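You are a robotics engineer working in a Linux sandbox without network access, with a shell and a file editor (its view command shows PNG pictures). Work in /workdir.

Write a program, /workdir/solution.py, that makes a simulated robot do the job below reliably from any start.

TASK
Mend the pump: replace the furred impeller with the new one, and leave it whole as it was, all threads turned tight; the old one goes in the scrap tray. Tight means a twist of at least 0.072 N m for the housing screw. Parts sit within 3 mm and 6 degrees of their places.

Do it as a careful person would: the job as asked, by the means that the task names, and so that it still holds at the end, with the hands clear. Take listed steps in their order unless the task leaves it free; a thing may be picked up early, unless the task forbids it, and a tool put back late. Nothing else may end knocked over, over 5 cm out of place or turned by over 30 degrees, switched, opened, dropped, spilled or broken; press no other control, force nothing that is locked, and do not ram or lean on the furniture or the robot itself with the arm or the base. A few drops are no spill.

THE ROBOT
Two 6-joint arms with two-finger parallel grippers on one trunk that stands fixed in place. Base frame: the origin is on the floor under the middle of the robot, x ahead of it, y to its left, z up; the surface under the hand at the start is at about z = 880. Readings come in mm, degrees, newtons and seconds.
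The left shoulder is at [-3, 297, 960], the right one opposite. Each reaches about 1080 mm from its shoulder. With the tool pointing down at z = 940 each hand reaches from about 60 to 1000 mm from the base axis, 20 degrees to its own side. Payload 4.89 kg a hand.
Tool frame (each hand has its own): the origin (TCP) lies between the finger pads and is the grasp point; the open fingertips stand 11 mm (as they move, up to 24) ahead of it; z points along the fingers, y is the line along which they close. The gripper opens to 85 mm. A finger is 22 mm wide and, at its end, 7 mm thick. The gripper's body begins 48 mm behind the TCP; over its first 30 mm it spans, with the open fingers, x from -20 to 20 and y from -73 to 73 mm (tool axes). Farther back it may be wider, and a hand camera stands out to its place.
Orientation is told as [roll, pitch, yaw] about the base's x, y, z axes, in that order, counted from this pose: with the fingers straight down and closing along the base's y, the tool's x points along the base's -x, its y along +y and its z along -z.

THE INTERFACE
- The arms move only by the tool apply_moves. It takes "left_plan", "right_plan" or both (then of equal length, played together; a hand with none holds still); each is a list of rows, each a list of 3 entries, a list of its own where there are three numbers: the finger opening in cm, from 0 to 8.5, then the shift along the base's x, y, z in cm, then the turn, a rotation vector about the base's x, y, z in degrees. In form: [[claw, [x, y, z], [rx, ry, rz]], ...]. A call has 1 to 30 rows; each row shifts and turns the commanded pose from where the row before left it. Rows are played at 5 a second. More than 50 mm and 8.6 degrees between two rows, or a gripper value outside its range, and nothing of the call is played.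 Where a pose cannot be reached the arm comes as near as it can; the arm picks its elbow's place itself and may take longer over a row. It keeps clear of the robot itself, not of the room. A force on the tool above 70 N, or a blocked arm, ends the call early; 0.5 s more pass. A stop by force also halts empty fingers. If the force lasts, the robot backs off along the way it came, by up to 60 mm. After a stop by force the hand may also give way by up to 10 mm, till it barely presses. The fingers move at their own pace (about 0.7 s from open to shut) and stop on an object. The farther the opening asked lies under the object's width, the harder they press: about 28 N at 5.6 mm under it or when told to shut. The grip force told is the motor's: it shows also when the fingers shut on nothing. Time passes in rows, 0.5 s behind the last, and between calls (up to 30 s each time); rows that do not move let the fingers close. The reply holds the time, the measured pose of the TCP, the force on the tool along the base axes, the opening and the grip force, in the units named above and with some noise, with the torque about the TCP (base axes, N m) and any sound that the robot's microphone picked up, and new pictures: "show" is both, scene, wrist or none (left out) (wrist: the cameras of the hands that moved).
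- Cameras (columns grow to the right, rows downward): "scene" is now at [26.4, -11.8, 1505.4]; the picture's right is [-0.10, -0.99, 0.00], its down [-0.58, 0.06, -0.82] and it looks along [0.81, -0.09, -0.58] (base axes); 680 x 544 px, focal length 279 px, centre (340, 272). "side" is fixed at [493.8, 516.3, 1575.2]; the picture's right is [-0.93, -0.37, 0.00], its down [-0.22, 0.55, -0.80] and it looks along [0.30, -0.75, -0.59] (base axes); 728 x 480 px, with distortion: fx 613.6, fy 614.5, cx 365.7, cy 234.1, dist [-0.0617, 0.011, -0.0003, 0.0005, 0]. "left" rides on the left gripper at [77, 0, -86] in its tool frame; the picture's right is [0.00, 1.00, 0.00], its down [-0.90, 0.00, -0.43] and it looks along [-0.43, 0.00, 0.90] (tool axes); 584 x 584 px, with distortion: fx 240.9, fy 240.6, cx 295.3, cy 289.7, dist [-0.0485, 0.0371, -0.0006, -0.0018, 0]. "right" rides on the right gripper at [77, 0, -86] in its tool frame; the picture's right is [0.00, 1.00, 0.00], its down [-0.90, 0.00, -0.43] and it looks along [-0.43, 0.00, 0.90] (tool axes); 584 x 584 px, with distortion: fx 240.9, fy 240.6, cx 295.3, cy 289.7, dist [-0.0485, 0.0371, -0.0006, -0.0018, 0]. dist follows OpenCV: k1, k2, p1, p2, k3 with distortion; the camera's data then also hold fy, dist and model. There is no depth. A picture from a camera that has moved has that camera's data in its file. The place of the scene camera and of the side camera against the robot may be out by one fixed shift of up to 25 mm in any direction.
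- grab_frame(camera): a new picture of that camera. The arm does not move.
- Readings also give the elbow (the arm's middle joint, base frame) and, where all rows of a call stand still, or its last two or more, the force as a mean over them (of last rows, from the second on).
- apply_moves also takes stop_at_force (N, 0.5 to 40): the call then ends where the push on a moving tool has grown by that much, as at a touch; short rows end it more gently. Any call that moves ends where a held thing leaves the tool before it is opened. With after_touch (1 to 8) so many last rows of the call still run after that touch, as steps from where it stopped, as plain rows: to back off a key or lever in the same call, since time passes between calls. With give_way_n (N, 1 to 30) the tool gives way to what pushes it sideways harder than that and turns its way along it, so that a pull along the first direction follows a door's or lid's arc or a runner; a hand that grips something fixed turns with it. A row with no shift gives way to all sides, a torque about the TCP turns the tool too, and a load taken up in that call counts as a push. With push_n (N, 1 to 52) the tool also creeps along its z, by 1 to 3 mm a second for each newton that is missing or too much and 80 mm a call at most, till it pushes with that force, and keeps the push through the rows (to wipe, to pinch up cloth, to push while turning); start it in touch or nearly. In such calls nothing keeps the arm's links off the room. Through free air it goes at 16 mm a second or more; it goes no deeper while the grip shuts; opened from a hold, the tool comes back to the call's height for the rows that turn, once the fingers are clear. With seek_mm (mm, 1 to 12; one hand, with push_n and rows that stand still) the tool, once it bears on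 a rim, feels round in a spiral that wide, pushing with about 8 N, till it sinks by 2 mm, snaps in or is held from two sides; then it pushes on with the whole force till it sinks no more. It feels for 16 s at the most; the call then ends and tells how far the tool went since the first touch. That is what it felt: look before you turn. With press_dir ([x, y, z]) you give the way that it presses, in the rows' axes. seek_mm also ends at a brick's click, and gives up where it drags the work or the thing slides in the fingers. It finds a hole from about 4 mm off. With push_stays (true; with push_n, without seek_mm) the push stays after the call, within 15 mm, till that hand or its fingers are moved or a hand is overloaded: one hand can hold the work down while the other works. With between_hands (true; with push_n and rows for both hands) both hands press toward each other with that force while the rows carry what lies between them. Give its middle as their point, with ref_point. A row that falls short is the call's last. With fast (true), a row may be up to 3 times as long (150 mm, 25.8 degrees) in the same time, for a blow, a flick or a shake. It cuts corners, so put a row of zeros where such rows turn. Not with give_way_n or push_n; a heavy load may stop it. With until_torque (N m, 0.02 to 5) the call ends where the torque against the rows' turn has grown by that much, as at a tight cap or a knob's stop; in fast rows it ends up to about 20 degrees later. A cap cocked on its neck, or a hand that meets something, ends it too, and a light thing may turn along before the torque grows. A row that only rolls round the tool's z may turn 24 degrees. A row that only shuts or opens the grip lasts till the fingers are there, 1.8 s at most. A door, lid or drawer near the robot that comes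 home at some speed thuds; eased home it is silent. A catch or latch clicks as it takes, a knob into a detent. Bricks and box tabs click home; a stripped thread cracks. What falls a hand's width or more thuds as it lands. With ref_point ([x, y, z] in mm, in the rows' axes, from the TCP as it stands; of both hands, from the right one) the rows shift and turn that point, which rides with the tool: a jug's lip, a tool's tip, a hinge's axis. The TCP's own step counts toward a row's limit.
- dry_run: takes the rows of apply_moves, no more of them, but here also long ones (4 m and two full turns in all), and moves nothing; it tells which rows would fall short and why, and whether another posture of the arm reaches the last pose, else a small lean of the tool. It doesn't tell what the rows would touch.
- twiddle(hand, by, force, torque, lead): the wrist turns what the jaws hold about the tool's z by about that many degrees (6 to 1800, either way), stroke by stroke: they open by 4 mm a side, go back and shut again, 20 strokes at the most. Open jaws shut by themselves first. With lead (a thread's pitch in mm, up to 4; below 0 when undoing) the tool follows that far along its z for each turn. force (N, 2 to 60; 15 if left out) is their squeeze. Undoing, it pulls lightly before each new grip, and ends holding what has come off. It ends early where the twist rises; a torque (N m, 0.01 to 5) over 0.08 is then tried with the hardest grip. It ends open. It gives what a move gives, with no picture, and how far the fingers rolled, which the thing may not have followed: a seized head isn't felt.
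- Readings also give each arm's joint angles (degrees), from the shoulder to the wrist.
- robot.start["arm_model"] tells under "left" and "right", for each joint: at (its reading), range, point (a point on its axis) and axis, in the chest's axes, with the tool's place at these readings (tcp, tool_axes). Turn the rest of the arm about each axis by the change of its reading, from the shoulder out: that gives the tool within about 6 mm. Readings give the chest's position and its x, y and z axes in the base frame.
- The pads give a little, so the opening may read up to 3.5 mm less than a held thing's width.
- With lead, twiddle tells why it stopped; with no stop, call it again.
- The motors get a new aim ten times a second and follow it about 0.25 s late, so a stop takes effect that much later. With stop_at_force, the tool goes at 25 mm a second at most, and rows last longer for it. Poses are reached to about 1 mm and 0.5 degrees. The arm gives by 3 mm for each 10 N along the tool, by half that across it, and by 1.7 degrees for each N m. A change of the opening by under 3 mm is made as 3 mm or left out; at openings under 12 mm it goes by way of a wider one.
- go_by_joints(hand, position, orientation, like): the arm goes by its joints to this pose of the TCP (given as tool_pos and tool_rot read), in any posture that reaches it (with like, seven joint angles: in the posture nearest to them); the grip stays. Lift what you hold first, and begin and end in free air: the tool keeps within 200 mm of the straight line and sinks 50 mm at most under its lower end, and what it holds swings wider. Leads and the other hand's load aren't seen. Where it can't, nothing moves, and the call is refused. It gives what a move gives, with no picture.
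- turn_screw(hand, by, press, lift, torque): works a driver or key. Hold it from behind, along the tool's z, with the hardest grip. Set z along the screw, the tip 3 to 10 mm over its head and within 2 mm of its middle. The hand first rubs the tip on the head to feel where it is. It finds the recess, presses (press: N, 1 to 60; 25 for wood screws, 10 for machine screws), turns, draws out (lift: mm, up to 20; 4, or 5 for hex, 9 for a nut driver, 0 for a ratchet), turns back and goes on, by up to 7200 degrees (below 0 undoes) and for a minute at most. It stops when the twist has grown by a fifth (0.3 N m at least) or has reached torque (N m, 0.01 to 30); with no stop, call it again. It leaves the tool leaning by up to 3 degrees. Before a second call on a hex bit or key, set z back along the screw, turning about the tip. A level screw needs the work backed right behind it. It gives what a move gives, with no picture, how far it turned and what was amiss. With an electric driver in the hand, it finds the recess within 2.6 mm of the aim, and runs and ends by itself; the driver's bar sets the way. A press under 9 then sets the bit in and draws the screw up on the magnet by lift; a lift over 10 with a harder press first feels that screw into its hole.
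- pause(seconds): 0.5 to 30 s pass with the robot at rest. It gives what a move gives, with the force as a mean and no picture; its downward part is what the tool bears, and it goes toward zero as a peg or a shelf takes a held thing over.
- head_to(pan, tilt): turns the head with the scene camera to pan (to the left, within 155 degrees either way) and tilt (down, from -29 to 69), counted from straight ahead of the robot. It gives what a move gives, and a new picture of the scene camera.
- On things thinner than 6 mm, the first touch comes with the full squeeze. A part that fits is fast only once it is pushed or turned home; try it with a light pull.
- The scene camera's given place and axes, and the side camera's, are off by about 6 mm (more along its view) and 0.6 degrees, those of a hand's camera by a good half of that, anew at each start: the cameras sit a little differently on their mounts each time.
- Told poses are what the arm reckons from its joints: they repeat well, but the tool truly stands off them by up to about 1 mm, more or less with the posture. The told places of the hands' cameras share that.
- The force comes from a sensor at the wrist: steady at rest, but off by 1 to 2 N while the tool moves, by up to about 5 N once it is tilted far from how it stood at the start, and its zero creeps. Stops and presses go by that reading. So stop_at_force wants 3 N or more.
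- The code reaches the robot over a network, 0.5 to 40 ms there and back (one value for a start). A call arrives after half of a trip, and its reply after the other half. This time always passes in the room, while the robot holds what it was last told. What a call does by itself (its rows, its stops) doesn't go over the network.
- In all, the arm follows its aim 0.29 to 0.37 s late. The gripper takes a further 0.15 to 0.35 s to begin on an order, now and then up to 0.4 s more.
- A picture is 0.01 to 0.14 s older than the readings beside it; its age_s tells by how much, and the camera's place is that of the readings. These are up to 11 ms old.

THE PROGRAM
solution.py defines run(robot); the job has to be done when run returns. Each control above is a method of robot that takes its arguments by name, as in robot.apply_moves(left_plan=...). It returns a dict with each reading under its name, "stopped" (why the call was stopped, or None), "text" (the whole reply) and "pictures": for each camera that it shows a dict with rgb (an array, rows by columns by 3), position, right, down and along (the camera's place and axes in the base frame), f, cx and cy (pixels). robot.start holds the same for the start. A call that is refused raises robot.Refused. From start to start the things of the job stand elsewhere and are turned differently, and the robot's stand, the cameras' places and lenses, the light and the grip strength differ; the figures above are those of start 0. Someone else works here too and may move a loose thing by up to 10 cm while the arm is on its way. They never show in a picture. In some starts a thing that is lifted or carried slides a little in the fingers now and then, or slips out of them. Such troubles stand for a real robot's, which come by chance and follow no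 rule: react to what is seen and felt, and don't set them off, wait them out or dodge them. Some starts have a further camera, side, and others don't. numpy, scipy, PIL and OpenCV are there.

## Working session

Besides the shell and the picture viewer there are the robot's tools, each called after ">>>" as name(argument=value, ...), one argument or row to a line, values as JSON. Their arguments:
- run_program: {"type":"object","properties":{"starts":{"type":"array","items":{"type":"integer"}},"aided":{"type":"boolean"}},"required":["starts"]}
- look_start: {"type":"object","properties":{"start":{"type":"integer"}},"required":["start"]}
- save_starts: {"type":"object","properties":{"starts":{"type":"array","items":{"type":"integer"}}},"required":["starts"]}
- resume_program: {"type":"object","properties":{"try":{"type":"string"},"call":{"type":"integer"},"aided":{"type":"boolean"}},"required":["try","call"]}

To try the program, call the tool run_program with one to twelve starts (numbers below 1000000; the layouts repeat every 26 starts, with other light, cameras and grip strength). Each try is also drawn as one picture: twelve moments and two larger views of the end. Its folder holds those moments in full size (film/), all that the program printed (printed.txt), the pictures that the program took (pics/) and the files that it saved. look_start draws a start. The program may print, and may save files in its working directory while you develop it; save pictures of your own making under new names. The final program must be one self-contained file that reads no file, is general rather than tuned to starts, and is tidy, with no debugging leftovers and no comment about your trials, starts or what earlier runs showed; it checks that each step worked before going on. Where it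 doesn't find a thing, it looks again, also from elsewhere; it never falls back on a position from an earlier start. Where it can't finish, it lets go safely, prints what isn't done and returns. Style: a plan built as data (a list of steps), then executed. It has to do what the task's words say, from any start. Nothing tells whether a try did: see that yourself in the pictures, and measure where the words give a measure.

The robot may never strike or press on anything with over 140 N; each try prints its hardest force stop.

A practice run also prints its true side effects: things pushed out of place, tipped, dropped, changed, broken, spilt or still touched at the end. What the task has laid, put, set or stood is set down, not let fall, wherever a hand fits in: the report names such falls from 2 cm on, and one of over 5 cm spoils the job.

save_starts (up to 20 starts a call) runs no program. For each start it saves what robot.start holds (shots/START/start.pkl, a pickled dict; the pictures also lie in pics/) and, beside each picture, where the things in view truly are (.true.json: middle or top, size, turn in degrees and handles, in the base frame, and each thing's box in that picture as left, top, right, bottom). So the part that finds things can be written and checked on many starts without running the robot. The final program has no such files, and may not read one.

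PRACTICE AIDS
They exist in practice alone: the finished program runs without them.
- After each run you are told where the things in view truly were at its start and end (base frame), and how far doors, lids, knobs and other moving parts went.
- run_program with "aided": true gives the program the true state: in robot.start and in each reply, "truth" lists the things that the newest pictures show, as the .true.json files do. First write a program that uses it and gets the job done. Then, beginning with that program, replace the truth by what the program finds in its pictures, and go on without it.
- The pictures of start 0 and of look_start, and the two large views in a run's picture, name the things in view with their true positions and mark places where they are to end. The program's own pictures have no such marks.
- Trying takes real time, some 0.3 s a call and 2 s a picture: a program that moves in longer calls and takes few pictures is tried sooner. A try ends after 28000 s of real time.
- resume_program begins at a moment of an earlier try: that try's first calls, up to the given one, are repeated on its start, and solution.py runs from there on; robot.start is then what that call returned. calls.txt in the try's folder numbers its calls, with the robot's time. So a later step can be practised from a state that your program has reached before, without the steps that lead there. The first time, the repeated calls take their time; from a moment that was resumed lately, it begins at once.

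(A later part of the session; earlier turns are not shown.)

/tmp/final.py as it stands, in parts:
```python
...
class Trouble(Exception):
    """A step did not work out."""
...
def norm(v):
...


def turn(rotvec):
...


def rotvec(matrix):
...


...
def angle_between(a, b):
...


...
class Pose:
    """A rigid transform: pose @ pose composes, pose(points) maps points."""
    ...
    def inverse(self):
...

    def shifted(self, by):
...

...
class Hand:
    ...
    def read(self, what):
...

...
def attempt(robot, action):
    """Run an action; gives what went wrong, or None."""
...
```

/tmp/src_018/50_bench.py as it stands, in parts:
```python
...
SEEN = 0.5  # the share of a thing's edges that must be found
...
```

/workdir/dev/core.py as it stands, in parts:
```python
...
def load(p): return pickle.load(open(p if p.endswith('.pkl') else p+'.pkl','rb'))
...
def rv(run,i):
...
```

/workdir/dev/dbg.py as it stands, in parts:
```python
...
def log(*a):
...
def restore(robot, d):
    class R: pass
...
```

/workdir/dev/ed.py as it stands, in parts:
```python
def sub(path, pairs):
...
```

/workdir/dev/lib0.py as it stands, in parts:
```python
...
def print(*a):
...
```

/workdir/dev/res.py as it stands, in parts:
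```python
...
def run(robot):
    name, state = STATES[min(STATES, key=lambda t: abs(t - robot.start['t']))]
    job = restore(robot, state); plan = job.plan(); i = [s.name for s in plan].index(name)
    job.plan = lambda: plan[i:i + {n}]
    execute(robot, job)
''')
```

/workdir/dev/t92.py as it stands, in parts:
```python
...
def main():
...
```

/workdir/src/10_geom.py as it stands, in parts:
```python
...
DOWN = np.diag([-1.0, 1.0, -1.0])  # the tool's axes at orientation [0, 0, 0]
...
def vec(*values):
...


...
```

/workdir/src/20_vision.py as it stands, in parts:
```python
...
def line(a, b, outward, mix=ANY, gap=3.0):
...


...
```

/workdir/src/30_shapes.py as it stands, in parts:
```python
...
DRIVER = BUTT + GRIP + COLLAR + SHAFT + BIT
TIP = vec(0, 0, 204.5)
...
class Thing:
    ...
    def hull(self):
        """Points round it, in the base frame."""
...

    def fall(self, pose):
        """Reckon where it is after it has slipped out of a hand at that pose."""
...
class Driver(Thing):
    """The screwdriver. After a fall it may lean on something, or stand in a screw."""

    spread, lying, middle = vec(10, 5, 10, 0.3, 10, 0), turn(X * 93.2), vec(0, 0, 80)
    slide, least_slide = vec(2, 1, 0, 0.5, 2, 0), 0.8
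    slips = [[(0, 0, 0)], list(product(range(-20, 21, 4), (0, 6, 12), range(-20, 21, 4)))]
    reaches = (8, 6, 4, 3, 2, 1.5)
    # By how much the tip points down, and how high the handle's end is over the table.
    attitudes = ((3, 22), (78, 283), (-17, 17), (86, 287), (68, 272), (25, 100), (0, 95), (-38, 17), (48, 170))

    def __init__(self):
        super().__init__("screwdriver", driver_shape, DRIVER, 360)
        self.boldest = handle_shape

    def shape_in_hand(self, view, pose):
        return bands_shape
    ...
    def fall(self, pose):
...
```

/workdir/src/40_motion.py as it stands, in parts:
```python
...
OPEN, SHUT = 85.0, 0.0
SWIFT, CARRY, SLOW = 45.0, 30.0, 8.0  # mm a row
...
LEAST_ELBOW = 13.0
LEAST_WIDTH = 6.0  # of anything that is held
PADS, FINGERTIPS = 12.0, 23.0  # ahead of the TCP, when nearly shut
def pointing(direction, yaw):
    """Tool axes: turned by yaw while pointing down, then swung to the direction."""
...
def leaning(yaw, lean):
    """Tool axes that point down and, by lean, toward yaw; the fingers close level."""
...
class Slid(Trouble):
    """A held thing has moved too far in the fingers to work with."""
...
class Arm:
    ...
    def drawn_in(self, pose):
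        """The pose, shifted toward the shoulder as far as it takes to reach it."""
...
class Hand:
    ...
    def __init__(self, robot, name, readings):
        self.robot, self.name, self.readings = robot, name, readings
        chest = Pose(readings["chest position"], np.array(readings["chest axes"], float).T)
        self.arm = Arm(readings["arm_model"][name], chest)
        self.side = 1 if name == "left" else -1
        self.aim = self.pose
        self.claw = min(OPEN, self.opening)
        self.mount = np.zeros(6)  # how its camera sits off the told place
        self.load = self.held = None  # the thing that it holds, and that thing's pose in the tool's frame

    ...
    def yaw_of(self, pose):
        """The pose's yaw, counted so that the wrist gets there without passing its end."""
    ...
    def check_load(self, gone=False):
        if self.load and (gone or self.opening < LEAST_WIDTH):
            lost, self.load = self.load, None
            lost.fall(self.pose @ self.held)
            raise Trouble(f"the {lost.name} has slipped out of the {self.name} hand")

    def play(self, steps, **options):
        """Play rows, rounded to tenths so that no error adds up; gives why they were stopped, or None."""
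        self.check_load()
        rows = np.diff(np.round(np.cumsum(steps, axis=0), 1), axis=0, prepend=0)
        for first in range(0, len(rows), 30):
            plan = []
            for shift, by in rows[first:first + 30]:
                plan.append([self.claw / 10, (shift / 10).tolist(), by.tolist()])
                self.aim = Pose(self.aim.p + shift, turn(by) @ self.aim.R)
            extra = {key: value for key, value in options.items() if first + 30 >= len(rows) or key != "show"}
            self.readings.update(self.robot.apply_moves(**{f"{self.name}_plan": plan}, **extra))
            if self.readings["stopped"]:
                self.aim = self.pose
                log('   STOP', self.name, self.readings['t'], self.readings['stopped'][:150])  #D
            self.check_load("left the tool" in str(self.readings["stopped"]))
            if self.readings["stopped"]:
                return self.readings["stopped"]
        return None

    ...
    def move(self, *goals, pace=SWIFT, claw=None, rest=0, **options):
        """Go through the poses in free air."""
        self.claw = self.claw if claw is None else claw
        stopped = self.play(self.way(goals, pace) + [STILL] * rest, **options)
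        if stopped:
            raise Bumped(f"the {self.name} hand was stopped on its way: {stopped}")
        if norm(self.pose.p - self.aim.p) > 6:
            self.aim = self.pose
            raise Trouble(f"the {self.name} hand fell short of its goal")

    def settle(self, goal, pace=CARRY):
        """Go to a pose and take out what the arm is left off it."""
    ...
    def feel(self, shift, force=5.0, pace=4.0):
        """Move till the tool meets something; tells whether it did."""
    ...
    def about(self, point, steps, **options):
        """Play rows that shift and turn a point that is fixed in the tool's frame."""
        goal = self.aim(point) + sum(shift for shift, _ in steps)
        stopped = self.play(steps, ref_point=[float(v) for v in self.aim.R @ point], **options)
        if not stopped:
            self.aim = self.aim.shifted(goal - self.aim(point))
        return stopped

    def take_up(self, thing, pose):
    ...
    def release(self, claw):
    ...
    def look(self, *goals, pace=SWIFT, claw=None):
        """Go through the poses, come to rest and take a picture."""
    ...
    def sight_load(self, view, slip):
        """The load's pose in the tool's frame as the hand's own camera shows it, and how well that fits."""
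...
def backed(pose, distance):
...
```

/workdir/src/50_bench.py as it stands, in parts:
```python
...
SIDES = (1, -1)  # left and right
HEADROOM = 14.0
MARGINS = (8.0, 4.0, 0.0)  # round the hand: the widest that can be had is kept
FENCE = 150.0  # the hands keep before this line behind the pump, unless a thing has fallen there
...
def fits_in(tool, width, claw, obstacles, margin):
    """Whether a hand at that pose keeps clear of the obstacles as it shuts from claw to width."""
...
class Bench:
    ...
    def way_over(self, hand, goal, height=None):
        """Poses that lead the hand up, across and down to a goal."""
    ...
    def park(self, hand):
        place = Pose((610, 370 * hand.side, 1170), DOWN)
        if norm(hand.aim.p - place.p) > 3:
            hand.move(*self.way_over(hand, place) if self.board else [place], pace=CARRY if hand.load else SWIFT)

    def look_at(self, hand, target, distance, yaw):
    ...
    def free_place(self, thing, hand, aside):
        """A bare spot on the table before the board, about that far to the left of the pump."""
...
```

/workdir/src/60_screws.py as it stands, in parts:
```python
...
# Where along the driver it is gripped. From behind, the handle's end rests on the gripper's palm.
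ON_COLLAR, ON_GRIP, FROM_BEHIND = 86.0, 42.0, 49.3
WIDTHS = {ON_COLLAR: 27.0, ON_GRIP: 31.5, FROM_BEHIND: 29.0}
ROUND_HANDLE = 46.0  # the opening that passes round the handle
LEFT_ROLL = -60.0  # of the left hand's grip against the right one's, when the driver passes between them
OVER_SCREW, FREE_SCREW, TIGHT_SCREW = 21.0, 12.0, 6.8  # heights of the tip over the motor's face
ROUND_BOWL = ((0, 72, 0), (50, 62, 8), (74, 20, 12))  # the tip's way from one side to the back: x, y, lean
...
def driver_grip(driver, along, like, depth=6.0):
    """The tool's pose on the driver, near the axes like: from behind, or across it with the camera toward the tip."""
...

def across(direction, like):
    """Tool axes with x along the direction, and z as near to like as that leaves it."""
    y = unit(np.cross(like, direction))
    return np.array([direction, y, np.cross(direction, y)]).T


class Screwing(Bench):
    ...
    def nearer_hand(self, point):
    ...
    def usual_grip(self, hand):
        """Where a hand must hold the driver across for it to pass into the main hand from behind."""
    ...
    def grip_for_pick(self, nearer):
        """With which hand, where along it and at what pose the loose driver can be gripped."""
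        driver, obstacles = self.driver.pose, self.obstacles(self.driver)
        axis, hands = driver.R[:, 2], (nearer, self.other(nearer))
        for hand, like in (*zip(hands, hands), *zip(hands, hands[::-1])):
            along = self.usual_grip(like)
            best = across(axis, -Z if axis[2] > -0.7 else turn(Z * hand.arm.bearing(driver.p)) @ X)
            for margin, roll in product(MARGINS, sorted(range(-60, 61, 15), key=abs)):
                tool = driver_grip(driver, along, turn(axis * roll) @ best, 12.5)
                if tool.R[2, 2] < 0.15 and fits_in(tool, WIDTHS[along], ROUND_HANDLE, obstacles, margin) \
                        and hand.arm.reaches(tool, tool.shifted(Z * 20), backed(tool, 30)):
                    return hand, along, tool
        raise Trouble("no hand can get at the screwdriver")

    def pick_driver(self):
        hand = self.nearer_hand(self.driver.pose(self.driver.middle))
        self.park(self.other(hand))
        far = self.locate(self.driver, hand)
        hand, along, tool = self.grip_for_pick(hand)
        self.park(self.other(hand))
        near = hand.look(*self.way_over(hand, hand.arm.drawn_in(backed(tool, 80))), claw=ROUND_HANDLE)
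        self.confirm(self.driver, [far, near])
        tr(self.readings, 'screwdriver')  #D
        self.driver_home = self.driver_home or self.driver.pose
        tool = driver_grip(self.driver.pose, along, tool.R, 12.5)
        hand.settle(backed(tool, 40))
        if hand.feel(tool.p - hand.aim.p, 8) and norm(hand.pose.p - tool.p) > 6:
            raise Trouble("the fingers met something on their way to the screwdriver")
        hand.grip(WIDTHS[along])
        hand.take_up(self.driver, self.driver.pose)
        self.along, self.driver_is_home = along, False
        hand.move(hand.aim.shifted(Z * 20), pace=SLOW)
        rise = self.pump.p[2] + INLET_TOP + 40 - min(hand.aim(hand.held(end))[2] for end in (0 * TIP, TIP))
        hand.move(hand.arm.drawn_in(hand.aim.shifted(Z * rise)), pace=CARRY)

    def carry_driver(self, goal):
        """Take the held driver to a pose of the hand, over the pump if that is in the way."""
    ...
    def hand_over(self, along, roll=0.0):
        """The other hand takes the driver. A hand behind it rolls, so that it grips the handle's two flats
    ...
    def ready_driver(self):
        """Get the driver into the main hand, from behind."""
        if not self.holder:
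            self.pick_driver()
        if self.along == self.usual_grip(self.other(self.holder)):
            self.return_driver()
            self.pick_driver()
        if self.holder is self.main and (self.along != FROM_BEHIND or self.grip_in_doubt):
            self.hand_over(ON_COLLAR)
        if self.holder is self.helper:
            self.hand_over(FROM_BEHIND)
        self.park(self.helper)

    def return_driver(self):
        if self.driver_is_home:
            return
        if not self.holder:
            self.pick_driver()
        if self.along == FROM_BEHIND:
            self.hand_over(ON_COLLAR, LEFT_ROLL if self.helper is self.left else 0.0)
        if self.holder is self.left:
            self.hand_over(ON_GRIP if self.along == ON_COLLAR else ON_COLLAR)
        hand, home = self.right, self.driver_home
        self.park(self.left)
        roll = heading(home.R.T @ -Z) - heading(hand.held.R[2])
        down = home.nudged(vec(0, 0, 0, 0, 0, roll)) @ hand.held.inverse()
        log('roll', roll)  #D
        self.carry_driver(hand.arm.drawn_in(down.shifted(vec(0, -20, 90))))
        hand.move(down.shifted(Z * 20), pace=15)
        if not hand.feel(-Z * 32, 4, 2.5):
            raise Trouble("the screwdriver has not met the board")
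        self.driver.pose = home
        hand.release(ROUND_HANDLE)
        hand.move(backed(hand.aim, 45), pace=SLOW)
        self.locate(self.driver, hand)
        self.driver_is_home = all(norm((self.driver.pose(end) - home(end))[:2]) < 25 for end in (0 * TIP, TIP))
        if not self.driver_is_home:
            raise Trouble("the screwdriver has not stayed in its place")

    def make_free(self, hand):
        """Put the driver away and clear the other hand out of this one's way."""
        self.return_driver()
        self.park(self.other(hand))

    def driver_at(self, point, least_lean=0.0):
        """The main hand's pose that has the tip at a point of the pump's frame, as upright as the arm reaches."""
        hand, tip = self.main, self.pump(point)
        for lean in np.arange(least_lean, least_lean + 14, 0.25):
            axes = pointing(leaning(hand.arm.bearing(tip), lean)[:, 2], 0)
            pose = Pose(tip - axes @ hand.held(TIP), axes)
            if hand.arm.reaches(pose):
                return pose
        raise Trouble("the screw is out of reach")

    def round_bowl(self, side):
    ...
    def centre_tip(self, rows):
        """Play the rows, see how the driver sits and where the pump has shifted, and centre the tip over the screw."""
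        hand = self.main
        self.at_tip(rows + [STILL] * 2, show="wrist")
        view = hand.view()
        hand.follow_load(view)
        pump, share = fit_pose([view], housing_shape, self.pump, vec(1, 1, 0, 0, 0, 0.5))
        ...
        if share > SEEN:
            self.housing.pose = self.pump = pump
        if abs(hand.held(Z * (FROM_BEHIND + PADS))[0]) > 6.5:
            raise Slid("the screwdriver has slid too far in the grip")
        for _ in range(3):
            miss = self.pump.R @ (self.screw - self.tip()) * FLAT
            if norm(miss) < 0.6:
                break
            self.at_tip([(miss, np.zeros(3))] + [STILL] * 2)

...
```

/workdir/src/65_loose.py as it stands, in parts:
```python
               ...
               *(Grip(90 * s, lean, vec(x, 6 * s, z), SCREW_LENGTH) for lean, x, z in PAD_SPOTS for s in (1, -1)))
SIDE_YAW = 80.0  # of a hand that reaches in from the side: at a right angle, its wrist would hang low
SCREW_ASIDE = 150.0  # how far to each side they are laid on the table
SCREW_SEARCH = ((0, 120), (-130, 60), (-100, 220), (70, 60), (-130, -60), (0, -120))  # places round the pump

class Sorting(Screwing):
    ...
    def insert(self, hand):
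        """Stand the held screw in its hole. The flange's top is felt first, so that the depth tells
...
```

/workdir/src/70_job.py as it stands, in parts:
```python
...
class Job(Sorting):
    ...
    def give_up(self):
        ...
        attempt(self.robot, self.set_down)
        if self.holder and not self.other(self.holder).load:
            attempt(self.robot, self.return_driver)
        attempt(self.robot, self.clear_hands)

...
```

```bash
cd /workdir; cp -r src src_bak063; cat > dev/e120.py <<'E'
import sys; sys.path.insert(0,'dev')
from ed import sub
sub('40_motion.py',[
("LEAST_WIDTH = 6.0  # of anything that is held","LEAST_WIDTH = 4.6  # of anything that is held"),
("""        if norm(self.pose.p - self.aim.p) > 6:
            self.aim = self.pose
            raise Trouble(f"the {self.name} hand fell short of its goal")

    def settle""","""        self.check_arrival(6)

    def settle"""),
("""    def play(self, steps, **options):
""","""    def check_arrival(self, give):
        if norm(self.pose.p - self.aim.p) > give or norm(rotvec(self.pose.R @ self.aim.R.T)) > 15:
            self.aim = self.pose
            raise Trouble(f"the {self.name} hand fell short of its goal")

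    def play(self, steps, **options):
"""),
("""            self.aim = self.aim.shifted(goal - self.aim(point))
        return stopped""","""            self.aim = self.aim.shifted(goal - self.aim(point))
            self.check_arrival(12)
        return stopped"""),
("""        load = self.load
        for slips in load.slips:
            seen, share = max((self.sight_load(view, slip) for slip in slips), key=lambda found: found[1])
            jump = np.linalg.norm(seen(load.outline) - self.held(load.outline), axis=1).max()
            log('      in hand', load.name, 'jump', jump, seen(Z * load.height) - self.held(Z * load.height), seen.p - self.held.p, (self.held.inverse() @ seen).yaw, 'pad', seen(Z * 61)[0], share)  #D
            if share > load.seen_in_grip:
                self.held = seen if jump > load.least_slide else self.held
                return
        raise Slid(f"the {load.name} has moved in the fingers")
""","""        load, sights = self.load, []
        for slips in load.slips:
            sights += [self.sight_load(view, slip) for slip in slips]
            seen, share = max(sights, key=lambda found: found[1])
            if share > 0.9 * SEEN:
                break
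        jump = np.linalg.norm(seen(load.outline) - self.held(load.outline), axis=1).max()
        log('      in hand', load.name, 'jump', jump, seen(Z * load.height) - self.held(Z * load.height), seen.p - self.held.p, (self.held.inverse() @ seen).yaw, 'pad', seen(Z * 61)[0], share, len(sights))  #D
        if share <= load.seen_in_grip:
            raise Slid(f"the {load.name} has moved in the fingers")
        if jump > load.least_slide:
            self.held = seen
"""),
])
sub('30_shapes.py',[
("""    slips = [[(0, 0, 0)], list(product(range(-20, 21, 4), (0, 6, 12), range(-20, 21, 4)))]
    reaches = (8, 6, 4, 3, 2, 1.5)
""","""    slips = [[(0, 0, 0)], [(across + swivel, 0, swivel) for across in (-3, 0, 3) for swivel in range(-8, 9, 2)]]
    reaches, footprint = (8, 6, 4, 3, 2, 1.5), (25.0, 110.0)
"""),
])
sub('60_screws.py',[
("""ON_COLLAR, ON_GRIP, FROM_BEHIND = 86.0, 42.0, 49.3
WIDTHS = {ON_COLLAR: 27.0, ON_GRIP: 31.5, FROM_BEHIND: 29.0}
ROUND_HANDLE = 46.0  # the opening that passes round the handle
""","""ON_GRIP, FROM_BEHIND, ON_COLLAR, ON_SHAFT, NEAR_TIP = 42.0, 49.3, 86.0, 120.0, 145.0
WIDTHS = {ON_GRIP: 31.5, FROM_BEHIND: 29.0, ON_COLLAR: 27.0, ON_SHAFT: 5.8, NEAR_TIP: 5.8}
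ROOMS = (17.0, 9.0)  # by which the fingers open wider than the driver, the wider if there is room for it
"""),
("""def across(direction, like):""","""def picking_grip(driver, along, like):
    \"\"\"A grip across the driver with the fingertips only, so that they keep off what it lies on.\"\"\"
    return driver_grip(driver, along, like, FINGERTIPS - 3.5 - WIDTHS[along] / 4)


def across(direction, like):"""),
("""        \"\"\"With which hand, where along it and at what pose the loose driver can be gripped.\"\"\"
        driver, obstacles = self.driver.pose, self.obstacles(self.driver)
        axis, hands = driver.R[:, 2], (nearer, self.other(nearer))
        for hand, like in (*zip(hands, hands), *zip(hands, hands[::-1])):
            along = self.usual_grip(like)
            best = across(axis, -Z if axis[2] > -0.7 else turn(Z * hand.arm.bearing(driver.p)) @ X)
            for margin, roll in product(MARGINS, sorted(range(-60, 61, 15), key=abs)):
                tool = driver_grip(driver, along, turn(axis * roll) @ best, 12.5)
                if tool.R[2, 2] < 0.15 and fits_in(tool, WIDTHS[along], ROUND_HANDLE, obstacles, margin) \\
                        and hand.arm.reaches(tool, tool.shifted(Z * 20), backed(tool, 30)):
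                    return hand, along, tool
        raise Trouble("no hand can get at the screwdriver")
""","""        \"\"\"With which hand, where along it, at what pose and how wide open the loose driver can be gripped.\"\"\"
        driver, obstacles = self.driver.pose, self.obstacles(self.driver)
        axis, hands, floor = driver.R[:, 2], (nearer, self.other(nearer)), self.driver.hull()[:, 2].min()
        places = [(hand, self.usual_grip(hand)) for hand in hands]
        places += [(hand, along) for along in (ON_COLLAR, ON_GRIP, ON_SHAFT, NEAR_TIP) for hand in hands]
        for margins, (hand, along) in product((MARGINS[:2], MARGINS[2:]), places):
            best = across(axis, -Z if axis[2] > -0.7 else turn(Z * hand.arm.bearing(driver.p)) @ X)
            for room, margin, roll in product(ROOMS, margins, sorted(range(-60, 61, 5), key=abs)):
                tool, claw = picking_grip(driver, along, turn(axis * roll) @ best), WIDTHS[along] + room
                lowest = min(tool((0, side * (claw / 2 + 7), 20))[2] for side in SIDES)
                if tool.R[2, 2] < 0.15 and lowest > floor - 5 and fits_in(tool, WIDTHS[along], claw, obstacles, margin) \\
                        and hand.arm.reaches(tool, tool.shifted(Z * 20), backed(tool, 30)):
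                    log('      pick', hand.name, along, room, margin, roll, lowest - floor)  #D
                    return hand, along, tool, claw
        raise Trouble("no hand can get at the screwdriver")
"""),
("""        hand, along, tool = self.grip_for_pick(hand)
        self.park(self.other(hand))
        near = hand.look(*self.way_over(hand, hand.arm.drawn_in(backed(tool, 80))), claw=ROUND_HANDLE)
""","""        hand, along, tool, claw = self.grip_for_pick(hand)
        self.park(self.other(hand))
        near = hand.look(*self.way_over(hand, hand.arm.drawn_in(backed(tool, 80))), claw=ROUND_HANDLE)
"""),
("""        tool = driver_grip(self.driver.pose, along, tool.R, 12.5)
        hand.settle(backed(tool, 40))
""","""        tool, hand.claw = picking_grip(self.driver.pose, along, tool.R), claw
        hand.settle(backed(tool, 40))
"""),
("""        if self.along == self.usual_grip(self.other(self.holder)):
""","""        if self.along not in (FROM_BEHIND, self.usual_grip(self.holder)):
"""),
("""            self.hand_over(ON_GRIP if self.along == ON_COLLAR else ON_COLLAR)
""","""            self.hand_over(ON_COLLAR if self.along == ON_GRIP else ON_GRIP)
"""),
("""    def make_free(self, hand):""","""    def lay_driver(self):
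        \"\"\"Lay the held driver on the table, when it cannot be brought back to its place.\"\"\"
        hand, other = self.holder, self.other(self.holder)
        self.park(other)
        self.carry_driver(hand.aside)
        place = self.free_place(self.driver, other, 130 * hand.side).p
        self.park(other)
        axes = leaning(SIDE_YAW * hand.side, -76 if self.along == FROM_BEHIND else 0)
        down = Pose(place - axes @ hand.held(self.driver.middle), axes)
        hand.move(down.shifted(Z * 180), down.shifted(Z * 60), pace=CARRY)
        hand.feel(-Z * 55, 4, 2.5)
        self.driver.fall(hand.pose @ hand.held)
        hand.release(ROUND_HANDLE)
        hand.move(backed(hand.aim, 75), pace=SLOW)

    def make_free(self, hand):"""),
("""    def driver_at(self, point, least_lean=0.0):
        \"\"\"The main hand's pose that has the tip at a point of the pump's frame, as upright as the arm reaches.\"\"\"
        hand, tip = self.main, self.pump(point)
        for lean in np.arange(least_lean, least_lean + 14, 0.25):
            axes = pointing(leaning(hand.arm.bearing(tip), lean)[:, 2], 0)
            pose = Pose(tip - axes @ hand.held(TIP), axes)
            if hand.arm.reaches(pose):
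                return pose
        raise Trouble("the screw is out of reach")
""","""    def driver_at(self, point, least_lean=0.0, yaw=0.0):
        \"\"\"The main hand's pose that has the tip at a point of the pump's frame.
        It is as upright as the arm reaches, however the hand is rolled round the tip.\"\"\"
        hand, tip, held = self.main, self.pump(point), self.main.held(TIP)
        bearing = hand.arm.bearing(tip)
        farthest = tip + turn(Z * bearing) @ X * max(0.0, norm(held[:2]) - 1)
        for lean in np.arange(least_lean, least_lean + 16, 0.25):
            axes = pointing(leaning(bearing, lean)[:, 2], yaw)
            if hand.arm.reaches(Pose(farthest - axes @ (held * Z), axes)):
                return Pose(tip - axes @ held, axes)
        raise Trouble("the screw is out of reach")
"""),
("""            raise Slid("the screwdriver has slid too far in the grip")
""","""            raise Slid("the screwdriver has slid too far in the grip")
        over = self.driver_at(self.screw + Z * self.tip()[2], yaw=hand.yaw_of(hand.aim))
        if angle_between(over.R[:, 2], hand.aim.R[:, 2]) > 1.3:
            log('      re-lean', angle_between(over.R[:, 2], -Z), angle_between(hand.aim.R[:, 2], -Z))  #D
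            hand.move(over, pace=SLOW, rest=2)
"""),
("ROOMS = (17.0, 9.0)  # by which the fingers open wider than the driver, the wider if there is room for it\n",
 "ROUND_HANDLE = 46.0  # the opening that passes round the handle\nPLAYS = (17.0, 9.0)  # by which the fingers open wider than a lying driver: the first if there is room for it\n"),
("for room, margin, roll in product(ROOMS,","for play, margin, roll in product(PLAYS,"),
("WIDTHS[along] + room","WIDTHS[along] + play"),
("along, room, margin, roll, lowest","along, play, margin, roll, lowest"),
])
sub('50_bench.py',[
("""        place = Pose((610, 370 * hand.side, 1170), DOWN)
        if norm(hand.aim.p - place.p) > 3:
            hand.move(*self.way_over(hand, place) if self.board else [place], pace=CARRY if hand.load else SWIFT)
""","""        if norm(hand.aim.p - hand.aside.p) > 3:
            way = self.way_over(hand, hand.aside) if self.board else [hand.aside]
            hand.move(*way, pace=CARRY if hand.load else SWIFT)
"""),
("HEADROOM = 14.0\n","SIDE_YAW = 80.0  # of a hand that reaches in from the side: at a right angle, its wrist would hang low\nHEADROOM = 14.0\n"),
])
sub('65_loose.py',[("SIDE_YAW = 80.0  # of a hand that reaches in from the side: at a right angle, its wrist would hang low\n","")])
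sub('40_motion.py',[("""        self.aim = self.pose
        self.claw = min(OPEN""","""        self.aside = Pose((610, 370 * self.side, 1170), DOWN)  # where it waits, clear of the work
        self.aim = self.pose
        self.claw = min(OPEN""")])
sub('70_job.py',[("""        if self.holder and not self.other(self.holder).load:
            attempt(self.robot, self.return_driver)
""","""        for action in (self.return_driver, self.lay_driver):
            if self.holder and not self.other(self.holder).load and attempt(self.robot, action):
                attempt(self.robot, self.recover)
""")])
E
python3 dev/e120.py; cat dev/ed.py; sed -n 120,200p dev/mock.py; cat dev/mockall.sh; cat dev/mk.sh
```

```text
def sub(path, pairs):
    path='/workdir/src/'+path
    s=open(path).read()
    for a,b in pairs:
        assert s.count(a)==1, (path, s.count(a), a)
        s=s.replace(a,b)
    open(path,'w').write(s)
def between(path, a, b, new):
    path='/workdir/src/'+path
    s=open(path).read(); i=s.index(a); j=s.index(b,i) if b else len(s)
    open(path,'w').write(s[:i]+new+s[j:])
                if self.events and self.events[0][0] == name and self.th[name].p[2] > self.events[0][1]:
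                    self.events.pop(0); self.hold[n] = None; p = self.th[name]; builtins.print('   (slips)', name)
                    self.th[name] = upright((*p.p[:2], self.support(name, p.p)), p.yaw) if name != 'driver' else Pose((650, p.p[1] + 50, 897), turn(Z * 20) @ turn(X * 93.2))
            elif claw == 0:
                for name in ('s0', 's1'):
                    if norm(new(HEAD_IN_HAND) - self.th[name].p) < 3: self.hold[n] = (name, new.inverse() @ self.th[name]); self.op[n] = 8.7
                for name, w, z in (('housing', 32, (60, 90)), ('strainer', 16, (35, 52)), ('old', 16, (14, 29)), ('new', 16, (14, 29)), ('driver', 30, (10, 100))):
                    pts = self.th[name].inverse()(new(np.outer(np.arange(0, 22, 2), Z)))
                    if ((np.hypot(*pts.T[:2]) < 5) & (pts[:, 2] > z[0]) & (pts[:, 2] < z[1])).any():
                        self.hold[n] = (name, new.inverse() @ self.th[name]); self.op[n] = w; break
            if not self.hold[n]: self.op[n] = claw * 10
            if stopped: break
        self.t += .5
        return self.reply(stopped, (n,) if show else ())
KEY = {'housing': 'housing', 'strainer': 'strainer', 'furred impeller': 'old', 'new impeller': 'new', 'scrap tray': 'tray', 'screwdriver': 'driver'}
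def fit_pose(views, shape, guess, spread=LEVEL, reaches=()):
    for v in views: v.past_grippers(shape, guess)((v.pose.inverse() @ guess).inverse().p)
    true = {board_shape: M.board, housing_shape: M.th['housing'], driver_shape: M.th['driver'], plate_shape: M.pump, bare_plate_shape: M.pump}[shape]
    return true, .8
def scan(view, shape, *a): return [M.board.shifted(Z * PLATE_TOP * (shape is housing_shape))]
def fit(terms, spread, reaches=()):
    for v, shape, seen in terms: shape(seen(np.zeros(len(spread))).inverse().p)
    return np.zeros(len(spread)), [.8] * len(terms)
def tfit(self, views, guess, spread):
    p = M.th[KEY[self.name]]
    return (p, .8) if norm(p.p - guess.p) < 8 and views[-1].inside(views[-1].pixels(p.p)) else (guess, .1)
def tdetect(self, view, place, span):
    p = M.th[KEY[self.name]]
    return (p, .8) if np.abs(p.p - place)[:2].max() < span and view.inside(view.pixels(p.p)) else (Pose(place), .1)
Thing.fit, Thing.detect, Driver.detect, Housing.detect = tfit, tdetect, tdetect, tdetect
def _sight(view, floor, span):
    for k in ('s0', 's1'):
        p = M.th[k]
        if np.abs(p.p - floor)[:2].max() < span and abs(p.p[2] - 4.5 - floor[2]) < 3 and view.inside(view.pixels(p.p)): yield p, .8
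Screw.sightings = staticmethod(_sight)
def rough_mount(views): return np.zeros(6)
if __name__ == '__main__':
    events = eval(sys.argv[2]) if len(sys.argv) > 2 else ()
    for s in eval(sys.argv[1]):
        M = Mock(s, events); builtins.print('start', s); run(M)
        builtins.print('   t', round(M.t), 'calls', M.calls, 'pics', M.pics, M.screw, {k: np.round(v.p).tolist() for k, v in M.th.items()})
#!/bin/bash
cd /workdir; (python3 dev/mock.py "range(0,13)" "${1:-()}" > /tmp/m1.txt 2>&1 & python3 dev/mock.py "range(13,26)" "${1:-()}" > /tmp/m2.txt 2>&1; wait); cat /tmp/m1.txt /tmp/m2.txt | awk '{k=$1; if(k==p && (k=="ELBOW"||k=="WRIST")) c++; else {if(c) print "      (+"c")"; c=0; print}; p=k}' | grep -v ^Done | cut -c1-${2:-100}
#!/bin/bash
# builds an experiment: library + debug helpers + stdin
cd /workdir; cat src/[1-8]*.py dev/dbg.py - > solution.py; python3 -c "import ast;ast.parse(open('solution.py').read())"; date
```

```bash
cd /workdir; cat > dev/e121.py <<'E'
import sys; sys.path.insert(0,'dev')
from ed import sub
sub('60_screws.py',[("FINGERTIPS - 3.5 - WIDTHS[along] / 4","FINGERTIPS - min(10.5, WIDTHS[along])"),("range(-60, 61, 5)","range(-60, 61, 15)")])
E
python3 dev/e121.py; cat > dev/t112.py <<'E'
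import sys,time,os; sys.path.insert(0,'/workdir/dev')
from core import *
os.chdir('/tmp'); exec(open('/workdir/dev/dbg.py').read())
last=[None]
def log(*a): last[0]=a
def getjob(run,t,i):
    d=eval(open(f'/workdir/runs/{run}/step_{t}.txt').read()); v=rv(run,i)
    class R:
        def pause(self,seconds): return v.reading
    return restore(R(),d)
if __name__=='__main__':
    job=getjob('063_start250',845,77)
    t=time.time(); print(job.grip_for_pick(job.right)[1::2], last[0], time.time()-t)
    job.driver.pose=job.driver_home; print(job.grip_for_pick(job.right)[1::2], last[0])
    rng=np.random.default_rng(0); c=Counter(); 
    solid=np.vstack([line((0,0,0),(0,0,204),X,gap=4)[:,:3]])
    n=0
    while n<150:
        mid=job.board(vec(rng.uniform(-120,90),rng.uniform(-260,-60)*(1 if rng.random()<.7 else -1),0)); R=turn(Z*rng.uniform(0,360))@job.driver.lying
        onb=abs(job.board.inverse()(mid)[0]-10)<85
        pose=Pose(mid+Z*(13 if onb else 3)-R@job.driver.middle,R); job.driver.pose=pose
        obs=job.obstacles(job.driver); obs=obs[(obs[:,2]>893)&(obs[:,2]<935)]; q=pose.inverse()(obs); r=np.interp(q[:,2],*np.array(DRIVER).T,-99,-99)
        flat=np.abs(q[:,0]); 
        if (flat<r).any() or np.all(np.abs(job.board.inverse()(mid)[:2])<(59,68)): continue
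        n+=1
        try: t=time.time(); job.grip_for_pick(job.nearer_hand(mid)); c[last[0][1:6]]+=1
        except Trouble: c['none']+=1; print('none',job.board.inverse()(pose.p).round(),job.board.inverse()(pose(TIP)).round(),round(time.time()-t,1))
    for k,v in c.most_common(): print(v,k)
E
python3 dev/t112.py
```

```text
      pick right 120.0 17.0 8.0 0 9.78
(120.0, 22.8) None 0.038278818130493164
      pick right 86.0 17.0 8.0 15 -0.55
(86.0, 44.0) None
      pick left 42.0 9.0 4.0 15 2.47Traceback (most recent call last):
  File "/workdir/dev/t112.py", line 26, in <module>
    try: t=time.time(); job.grip_for_pick(job.nearer_hand(mid)); c[last[0][1:6]]+=1
                                                                   ~~~~~~~^^^^^
TypeError: 'NoneType' object is not subscriptable
```

```bash
cd /workdir; sed -i 's/FINGERTIPS - min(10.5, WIDTHS\[along\])/FINGERTIPS - min(10.5, WIDTHS[along] + 2)/' src/60_screws.py; sed -i 's/^def log(\*a): last\[0\]=a/def log(*a): last[0]=a\nimport core; core.log=log/' dev/t112.py; python3 dev/t112.py; python3 dev/mock.py "[0,3]" "[]" | cut -c1-200
```

```text
(120.0, 22.8) ('      pick', 'right', 120.0, 17.0, 8.0, 0, np.float64(7.781617176197301)) 0.03571462631225586
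(86.0, 44.0) ('      pick', 'right', 86.0, 17.0, 8.0, 15, np.float64(-0.5505765074115061))
none [  12. -145.   17.] [154.   1.   6.] 0.6
22 ('right', 86.0, 17.0, 8.0, 0)
17 ('right', 86.0, 17.0, 8.0, -15)
14 ('right', 86.0, 17.0, 8.0, 15)
11 ('right', 86.0, 17.0, 4.0, 0)
10 ('left', 42.0, 17.0, 8.0, 0)
9 ('left', 42.0, 17.0, 4.0, 0)
8 ('left', 42.0, 17.0, 8.0, 15)
7 ('right', 86.0, 9.0, 4.0, -30)
5 ('left', 42.0, 17.0, 4.0, 15)
5 ('left', 42.0, 17.0, 4.0, -15)
4 ('right', 86.0, 9.0, 4.0, 0)
4 ('right', 42.0, 17.0, 8.0, 0)
3 ('right', 86.0, 9.0, 8.0, 30)
3 ('right', 86.0, 9.0, 4.0, 30)
3 ('right', 86.0, 17.0, 4.0, -15)
2 ('left', 42.0, 9.0, 4.0, 0)
2 ('right', 120.0, 17.0, 8.0, 15)
2 ('right', 120.0, 17.0, 8.0, 0)
2 ('left', 42.0, 9.0, 8.0, 30)
1 ('left', 42.0, 9.0, 4.0, 15)
1 ('left', 42.0, 9.0, 8.0, -30)
1 ('left', 120.0, 17.0, 4.0, -30)
1 ('left', 120.0, 17.0, 4.0, 0)
1 ('left', 86.0, 9.0, 4.0, 30)
1 ('right', 42.0, 9.0, 0.0, 30)
1 ('right', 42.0, 17.0, 4.0, -15)
1 ('left', 42.0, 17.0, 8.0, -15)
1 none
1 ('right', 145.0, 17.0, 8.0, -15)
1 ('right', 86.0, 9.0, 0.0, 30)
1 ('right', 86.0, 17.0, 4.0, 15)
1 ('left', 42.0, 9.0, 4.0, 30)
1 ('left', 86.0, 9.0, 4.0, 15)
1 ('left', 42.0, 9.0, 4.0, -15)
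1 ('right', 120.0, 17.0, 4.0, 0)
1 ('right', 120.0, 17.0, 8.0, 45)
start 0
   CLOSE right new 338 [-114. -145.  -48.]
Done: the pump has its new impeller and both screws are tight.
   t 955 calls 500 pics 106 [np.float64(6.877140293011574), np.float64(6.877141773940383)] {'housing': [795.0, -120.0, 956.0], 'strainer': [795.0, -120.0, 956.0], 'old': [825.0, 3.0, 894.0], 'new': [7
start 3
Done: the pump has its new impeller and both screws are tight.
   t 871 calls 453 pics 98 [np.float64(6.877142856883036), np.float64(6.877142857127278)] {'housing': [745.0, 80.0, 956.0], 'strainer': [745.0, 80.0, 956.0], 'old': [755.0, 270.0, 894.0], 'new': [745.
```

```bash
cd /workdir; (python3 dev/res.py 1 063_start250:845 063_start252:197 063_start252:235 | sed 's/^    execute(robot, job)/    if abs(state["_t"] - 235.6) < 1:\n        job.main.held = Pose((-1.4, 0, -49.3), turn(Y * 4.3) @ job.main.held.R); job.main.follow_load(job.main.look()); job.lay_driver(); log("laid", job.readings["t"]); tr(robot.grab_frame(camera="scene"), "screwdriver"); job.clear_hands()\n    execute(robot, job)/'; echo "ATTEMPTS=3") | dev/mk.sh; tail -12 solution.py | cut -c1-200
```

```text
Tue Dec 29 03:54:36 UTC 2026
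    return self.colours(pixels), self.inside(pixels)
View.ray, View.flat = _ray, _flat
STATES={845.8: ('tighten the left screw', {'main': ('attr', 'left'), 'helper': ('attr', 'right'), 'board': ('pose', [794.2214990674805, 29.057630788529224, 889.1736026677223], [[0.9999999826263068, 0.
def run(robot):
    name, state = STATES[min(STATES, key=lambda t: abs(t - robot.start['t']))]
    job = restore(robot, state); plan = job.plan(); i = [s.name for s in plan].index(name)
    job.plan = lambda: plan[i:i + 1]
    if abs(state["_t"] - 235.6) < 1:
        job.main.held = Pose((-1.4, 0, -49.3), turn(Y * 4.3) @ job.main.held.R); job.main.follow_load(job.main.look()); job.lay_driver(); log("laid", job.readings["t"]); tr(robot.grab_frame(camera="sc
    execute(robot, job)

ATTEMPTS=3063_start250 call 407 tighten the left screw
063_start252 call 70 undo the right screw
063_start252 call 97 undo the right screw
```

>>> resume_program(
  try="063_start252",
  call=70,
  aided=true,
)

```text
start 252: the program ran to its end; ended at 312 s after 48 calls; force stops 0; side effects: drainpump driver is still touched; picture: runs/064_start252/film.png
truly, at the start (base frame, mm): new impeller middle [751.0, -79.0, 903.0], turned -169.0 degrees; strainer middle [795.0, 30.0, 981.0], turned -90.0 degrees; pump housing middle [786.0, 30.0, 998.0], turned -90.0 degrees; housing screw middle [795.0, 78.0, 957.0], turned -90.0 degrees; housing screw middle [795.0, -18.0, 957.0], turned -90.0 degrees; furred impeller middle [795.0, 30.0, 969.0], turned -90.0 degrees; drainpump scrap top [805.0, 220.0, 894.0], turned -90.0 degrees; cross screwdriver middle [855.0, -145.0, 905.0], turned -90.0 degrees; scrap tray middle [805.0, 220.0, 904.0], turned -90.0 degrees; pump motor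 middle [795.0, 30.0, 934.0], turned -90.0 degrees
truly, at the end (base frame, mm): new impeller middle [751.0, -79.0, 903.0], turned -169.0 degrees; strainer middle [795.0, 30.0, 981.0], turned -90.0 degrees; pump housing middle [786.0, 30.0, 998.0], turned -90.0 degrees; housing screw middle [795.0, 78.0, 962.0], turned 136.0 degrees; housing screw middle [795.0, -19.0, 962.0], turned 127.0 degrees; furred impeller middle [795.0, 30.0, 969.0], turned -90.0 degrees; drainpump scrap top [805.0, 220.0, 894.0], turned -90.0 degrees; cross screwdriver middle [781.0, -38.0, 1088.0], turned -46.0 degrees; pump motor middle [795.0, 30.0, 934.0], turned -90.0 degrees; drain pump job board middle [805.0, 30.0, 893.0], turned -90.0 degrees; scrap tray middle [805.0, 220.0, 904.0], turned -90.0 degrees; drain pump leaflet middle [1062.0, 114.0, 1013.0], turned -89.0 degrees; washed stamp middle [950.0, -310.0, 915.0], turned -90.0 degrees; ticket printer power switch middle [1104.0, -250.0, 944.0], turned to -0.0 degrees (shut 0.0, open 24.0)
truly, parts that move: ticket printer power switch turns from 0 (shut) to 24 (open) degrees: -0 at the start, -0 to -0 on the way, -0 at the end; ticket printer print key slides from 0 (shut) to 3 (open) mm: -0 at the start, -0 to -0 on the way, -0 at the end
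Done: the pump has its new impeller and both screws are tight.
```

>>> resume_program(
  try="063_start252",
  call=97,
  aided=true,
)

```text
start 252: the program crashed; ended at 244 s after 4 calls; force stops 0; side effects: drainpump driver on the floor; picture: runs/065_start252/film.png
truly, at the start (base frame, mm): new impeller middle [751.0, -79.0, 903.0], turned -169.0 degrees; strainer middle [795.0, 30.0, 981.0], turned -90.0 degrees; pump housing middle [786.0, 30.0, 998.0], turned -90.0 degrees; housing screw middle [795.0, 78.0, 957.0], turned -90.0 degrees; housing screw middle [795.0, -18.0, 957.0], turned -90.0 degrees; furred impeller middle [795.0, 30.0, 969.0], turned -90.0 degrees; drainpump scrap top [805.0, 220.0, 894.0], turned -90.0 degrees; cross screwdriver middle [855.0, -145.0, 905.0], turned -90.0 degrees; scrap tray middle [805.0, 220.0, 904.0], turned -90.0 degrees; pump motor middle [795.0, 30.0, 934.0], turned -90.0 degrees
truly, at the end (base frame, mm): new impeller middle [751.0, -79.0, 903.0], turned -169.0 degrees; strainer middle [795.0, 30.0, 981.0], turned -90.0 degrees; pump housing middle [786.0, 30.0, 998.0], turned -90.0 degrees; housing screw middle [795.0, 78.0, 962.0], turned 136.0 degrees; housing screw middle [795.0, -18.0, 957.0], turned -90.0 degrees; furred impeller middle [795.0, 30.0, 969.0], turned -90.0 degrees; drainpump scrap top [805.0, 220.0, 894.0], turned -90.0 degrees; cross screwdriver middle [579.0, 294.0, 875.0], turned -43.0 degrees; scrap tray middle [805.0, 220.0, 904.0], turned -90.0 degrees; pump motor middle [795.0, 30.0, 934.0], turned -90.0 degrees; washed stamp middle [950.0, -310.0, 915.0], turned -90.0 degrees
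truly, parts that move: ticket printer power switch turns from 0 (shut) to 24 (open) degrees: -0 at the start, -0 to -0 on the way, -0 at the end
Traceback (most recent call last):
  File "solution.py", line 2233, in run
    job.main.held = Pose((-1.4, 0, -49.3), turn(Y * 4.3) @ job.main.held.R); job.main.follow_load(job.main.look()); job.lay_driver(); log("laid", job.readings["t"]); tr(robot.grab_frame(camera="scene"), "screwdriver"); job.clear_hands()
                                                                                                                    ~~~~~~~~~~~~~~^^
  File "solution.py", line 1500, in lay_driver
    self.carry_driver(hand.aside)
    ~~~~~~~~~~~~~~~~~^^^^^^^^^^^^
  File "solution.py", line 1366, in carry_driver
    hand.move(*over, goal, pace=CARRY)
    ~~~~~~~~~^^^^^^^^^^^^^^^^^^^^^^^^^
  File "solution.py", line 909, in move
    stopped = self.play(self.way(goals, pace) + [STILL] * rest, **options)
  File "solution.py", line 897, in play
    self.check_load("left the tool" in str(self.readings["stopped"]))
    ~~~~~~~~~~~~~~~^^^^^^^^^^^^^^^^^^^^^^^^^^^^^^^^^^^^^^^^^^^^^^^^^^
  File "solution.py", line 876, in check_load
    raise Trouble(f"the {lost.name} has slipped out of the {self.name} hand")
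<run_path>.Trouble: the screwdriver has slipped out of the left hand
```

>>> resume_program(
  try="063_start250",
  call=407,
  aided=true,
)

```text
start 250: the program ran to its end; ended at 1040 s after 90 calls; force stops 0; side effects: drainpump driver is still touched; picture: runs/066_start250/film.png
truly, at the start (base frame, mm): new impeller middle [712.0, -97.0, 901.0], turned 9.0 degrees; pump housing middle [786.0, 30.0, 998.0], turned -90.0 degrees; housing screw middle [795.0, 78.0, 957.0], turned -90.0 degrees; housing screw middle [795.0, -18.0, 957.0], turned -90.0 degrees; drainpump scrap top [793.0, 168.0, 894.0], turned -96.0 degrees; pump motor middle [795.0, 30.0, 934.0], turned -90.0 degrees; cross screwdriver middle [855.0, -145.0, 905.0], turned -90.0 degrees
truly, at the end (base frame, mm): new impeller middle [796.0, 30.0, 969.0], turned 30.0 degrees; strainer middle [794.0, 30.0, 981.0], turned -90.0 degrees; pump housing middle [786.0, 30.0, 998.0], turned -90.0 degrees; housing screw middle [795.0, 78.0, 957.0], turned 90.0 degrees; housing screw middle [796.0, -18.0, 962.0], turned 114.0 degrees; furred impeller middle [793.0, 168.0, 907.0], turned -67.0 degrees; drainpump scrap top [793.0, 168.0, 894.0], turned -96.0 degrees; cross screwdriver middle [795.0, 106.0, 1089.0], turned 87.0 degrees; pump motor middle [796.0, 30.0, 934.0], turned -90.0 degrees; scrap tray middle [793.0, 168.0, 904.0], turned -96.0 degrees; drain pump job board middle [806.0, 30.0, 893.0], turned -90.0 degrees; drain pump leaflet middle [1068.0, 147.0, 1013.0], turned -88.0 degrees; washed stamp middle [950.0, -310.0, 915.0], turned -90.0 degrees
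truly, parts that move: ticket printer power switch turns from 0 (shut) to 24 (open) degrees: -0 at the start, -0 to -0 on the way, -0 at the end; ticket printer print key slides from 0 (shut) to 3 (open) mm: -0 at the start, -0 to -0 on the way, -0 at the end; ticket printer lid turns from 0 (shut) to 95 (open) degrees: -0 at the start, -0 to -0 on the way, -0 at the end; tickets drawer slides from 0 (shut) to 390 (open) mm: 0 at the start, 0 to 0 on the way, 0 at the end
Done: the pump has its new impeller and both screws are tight.
```

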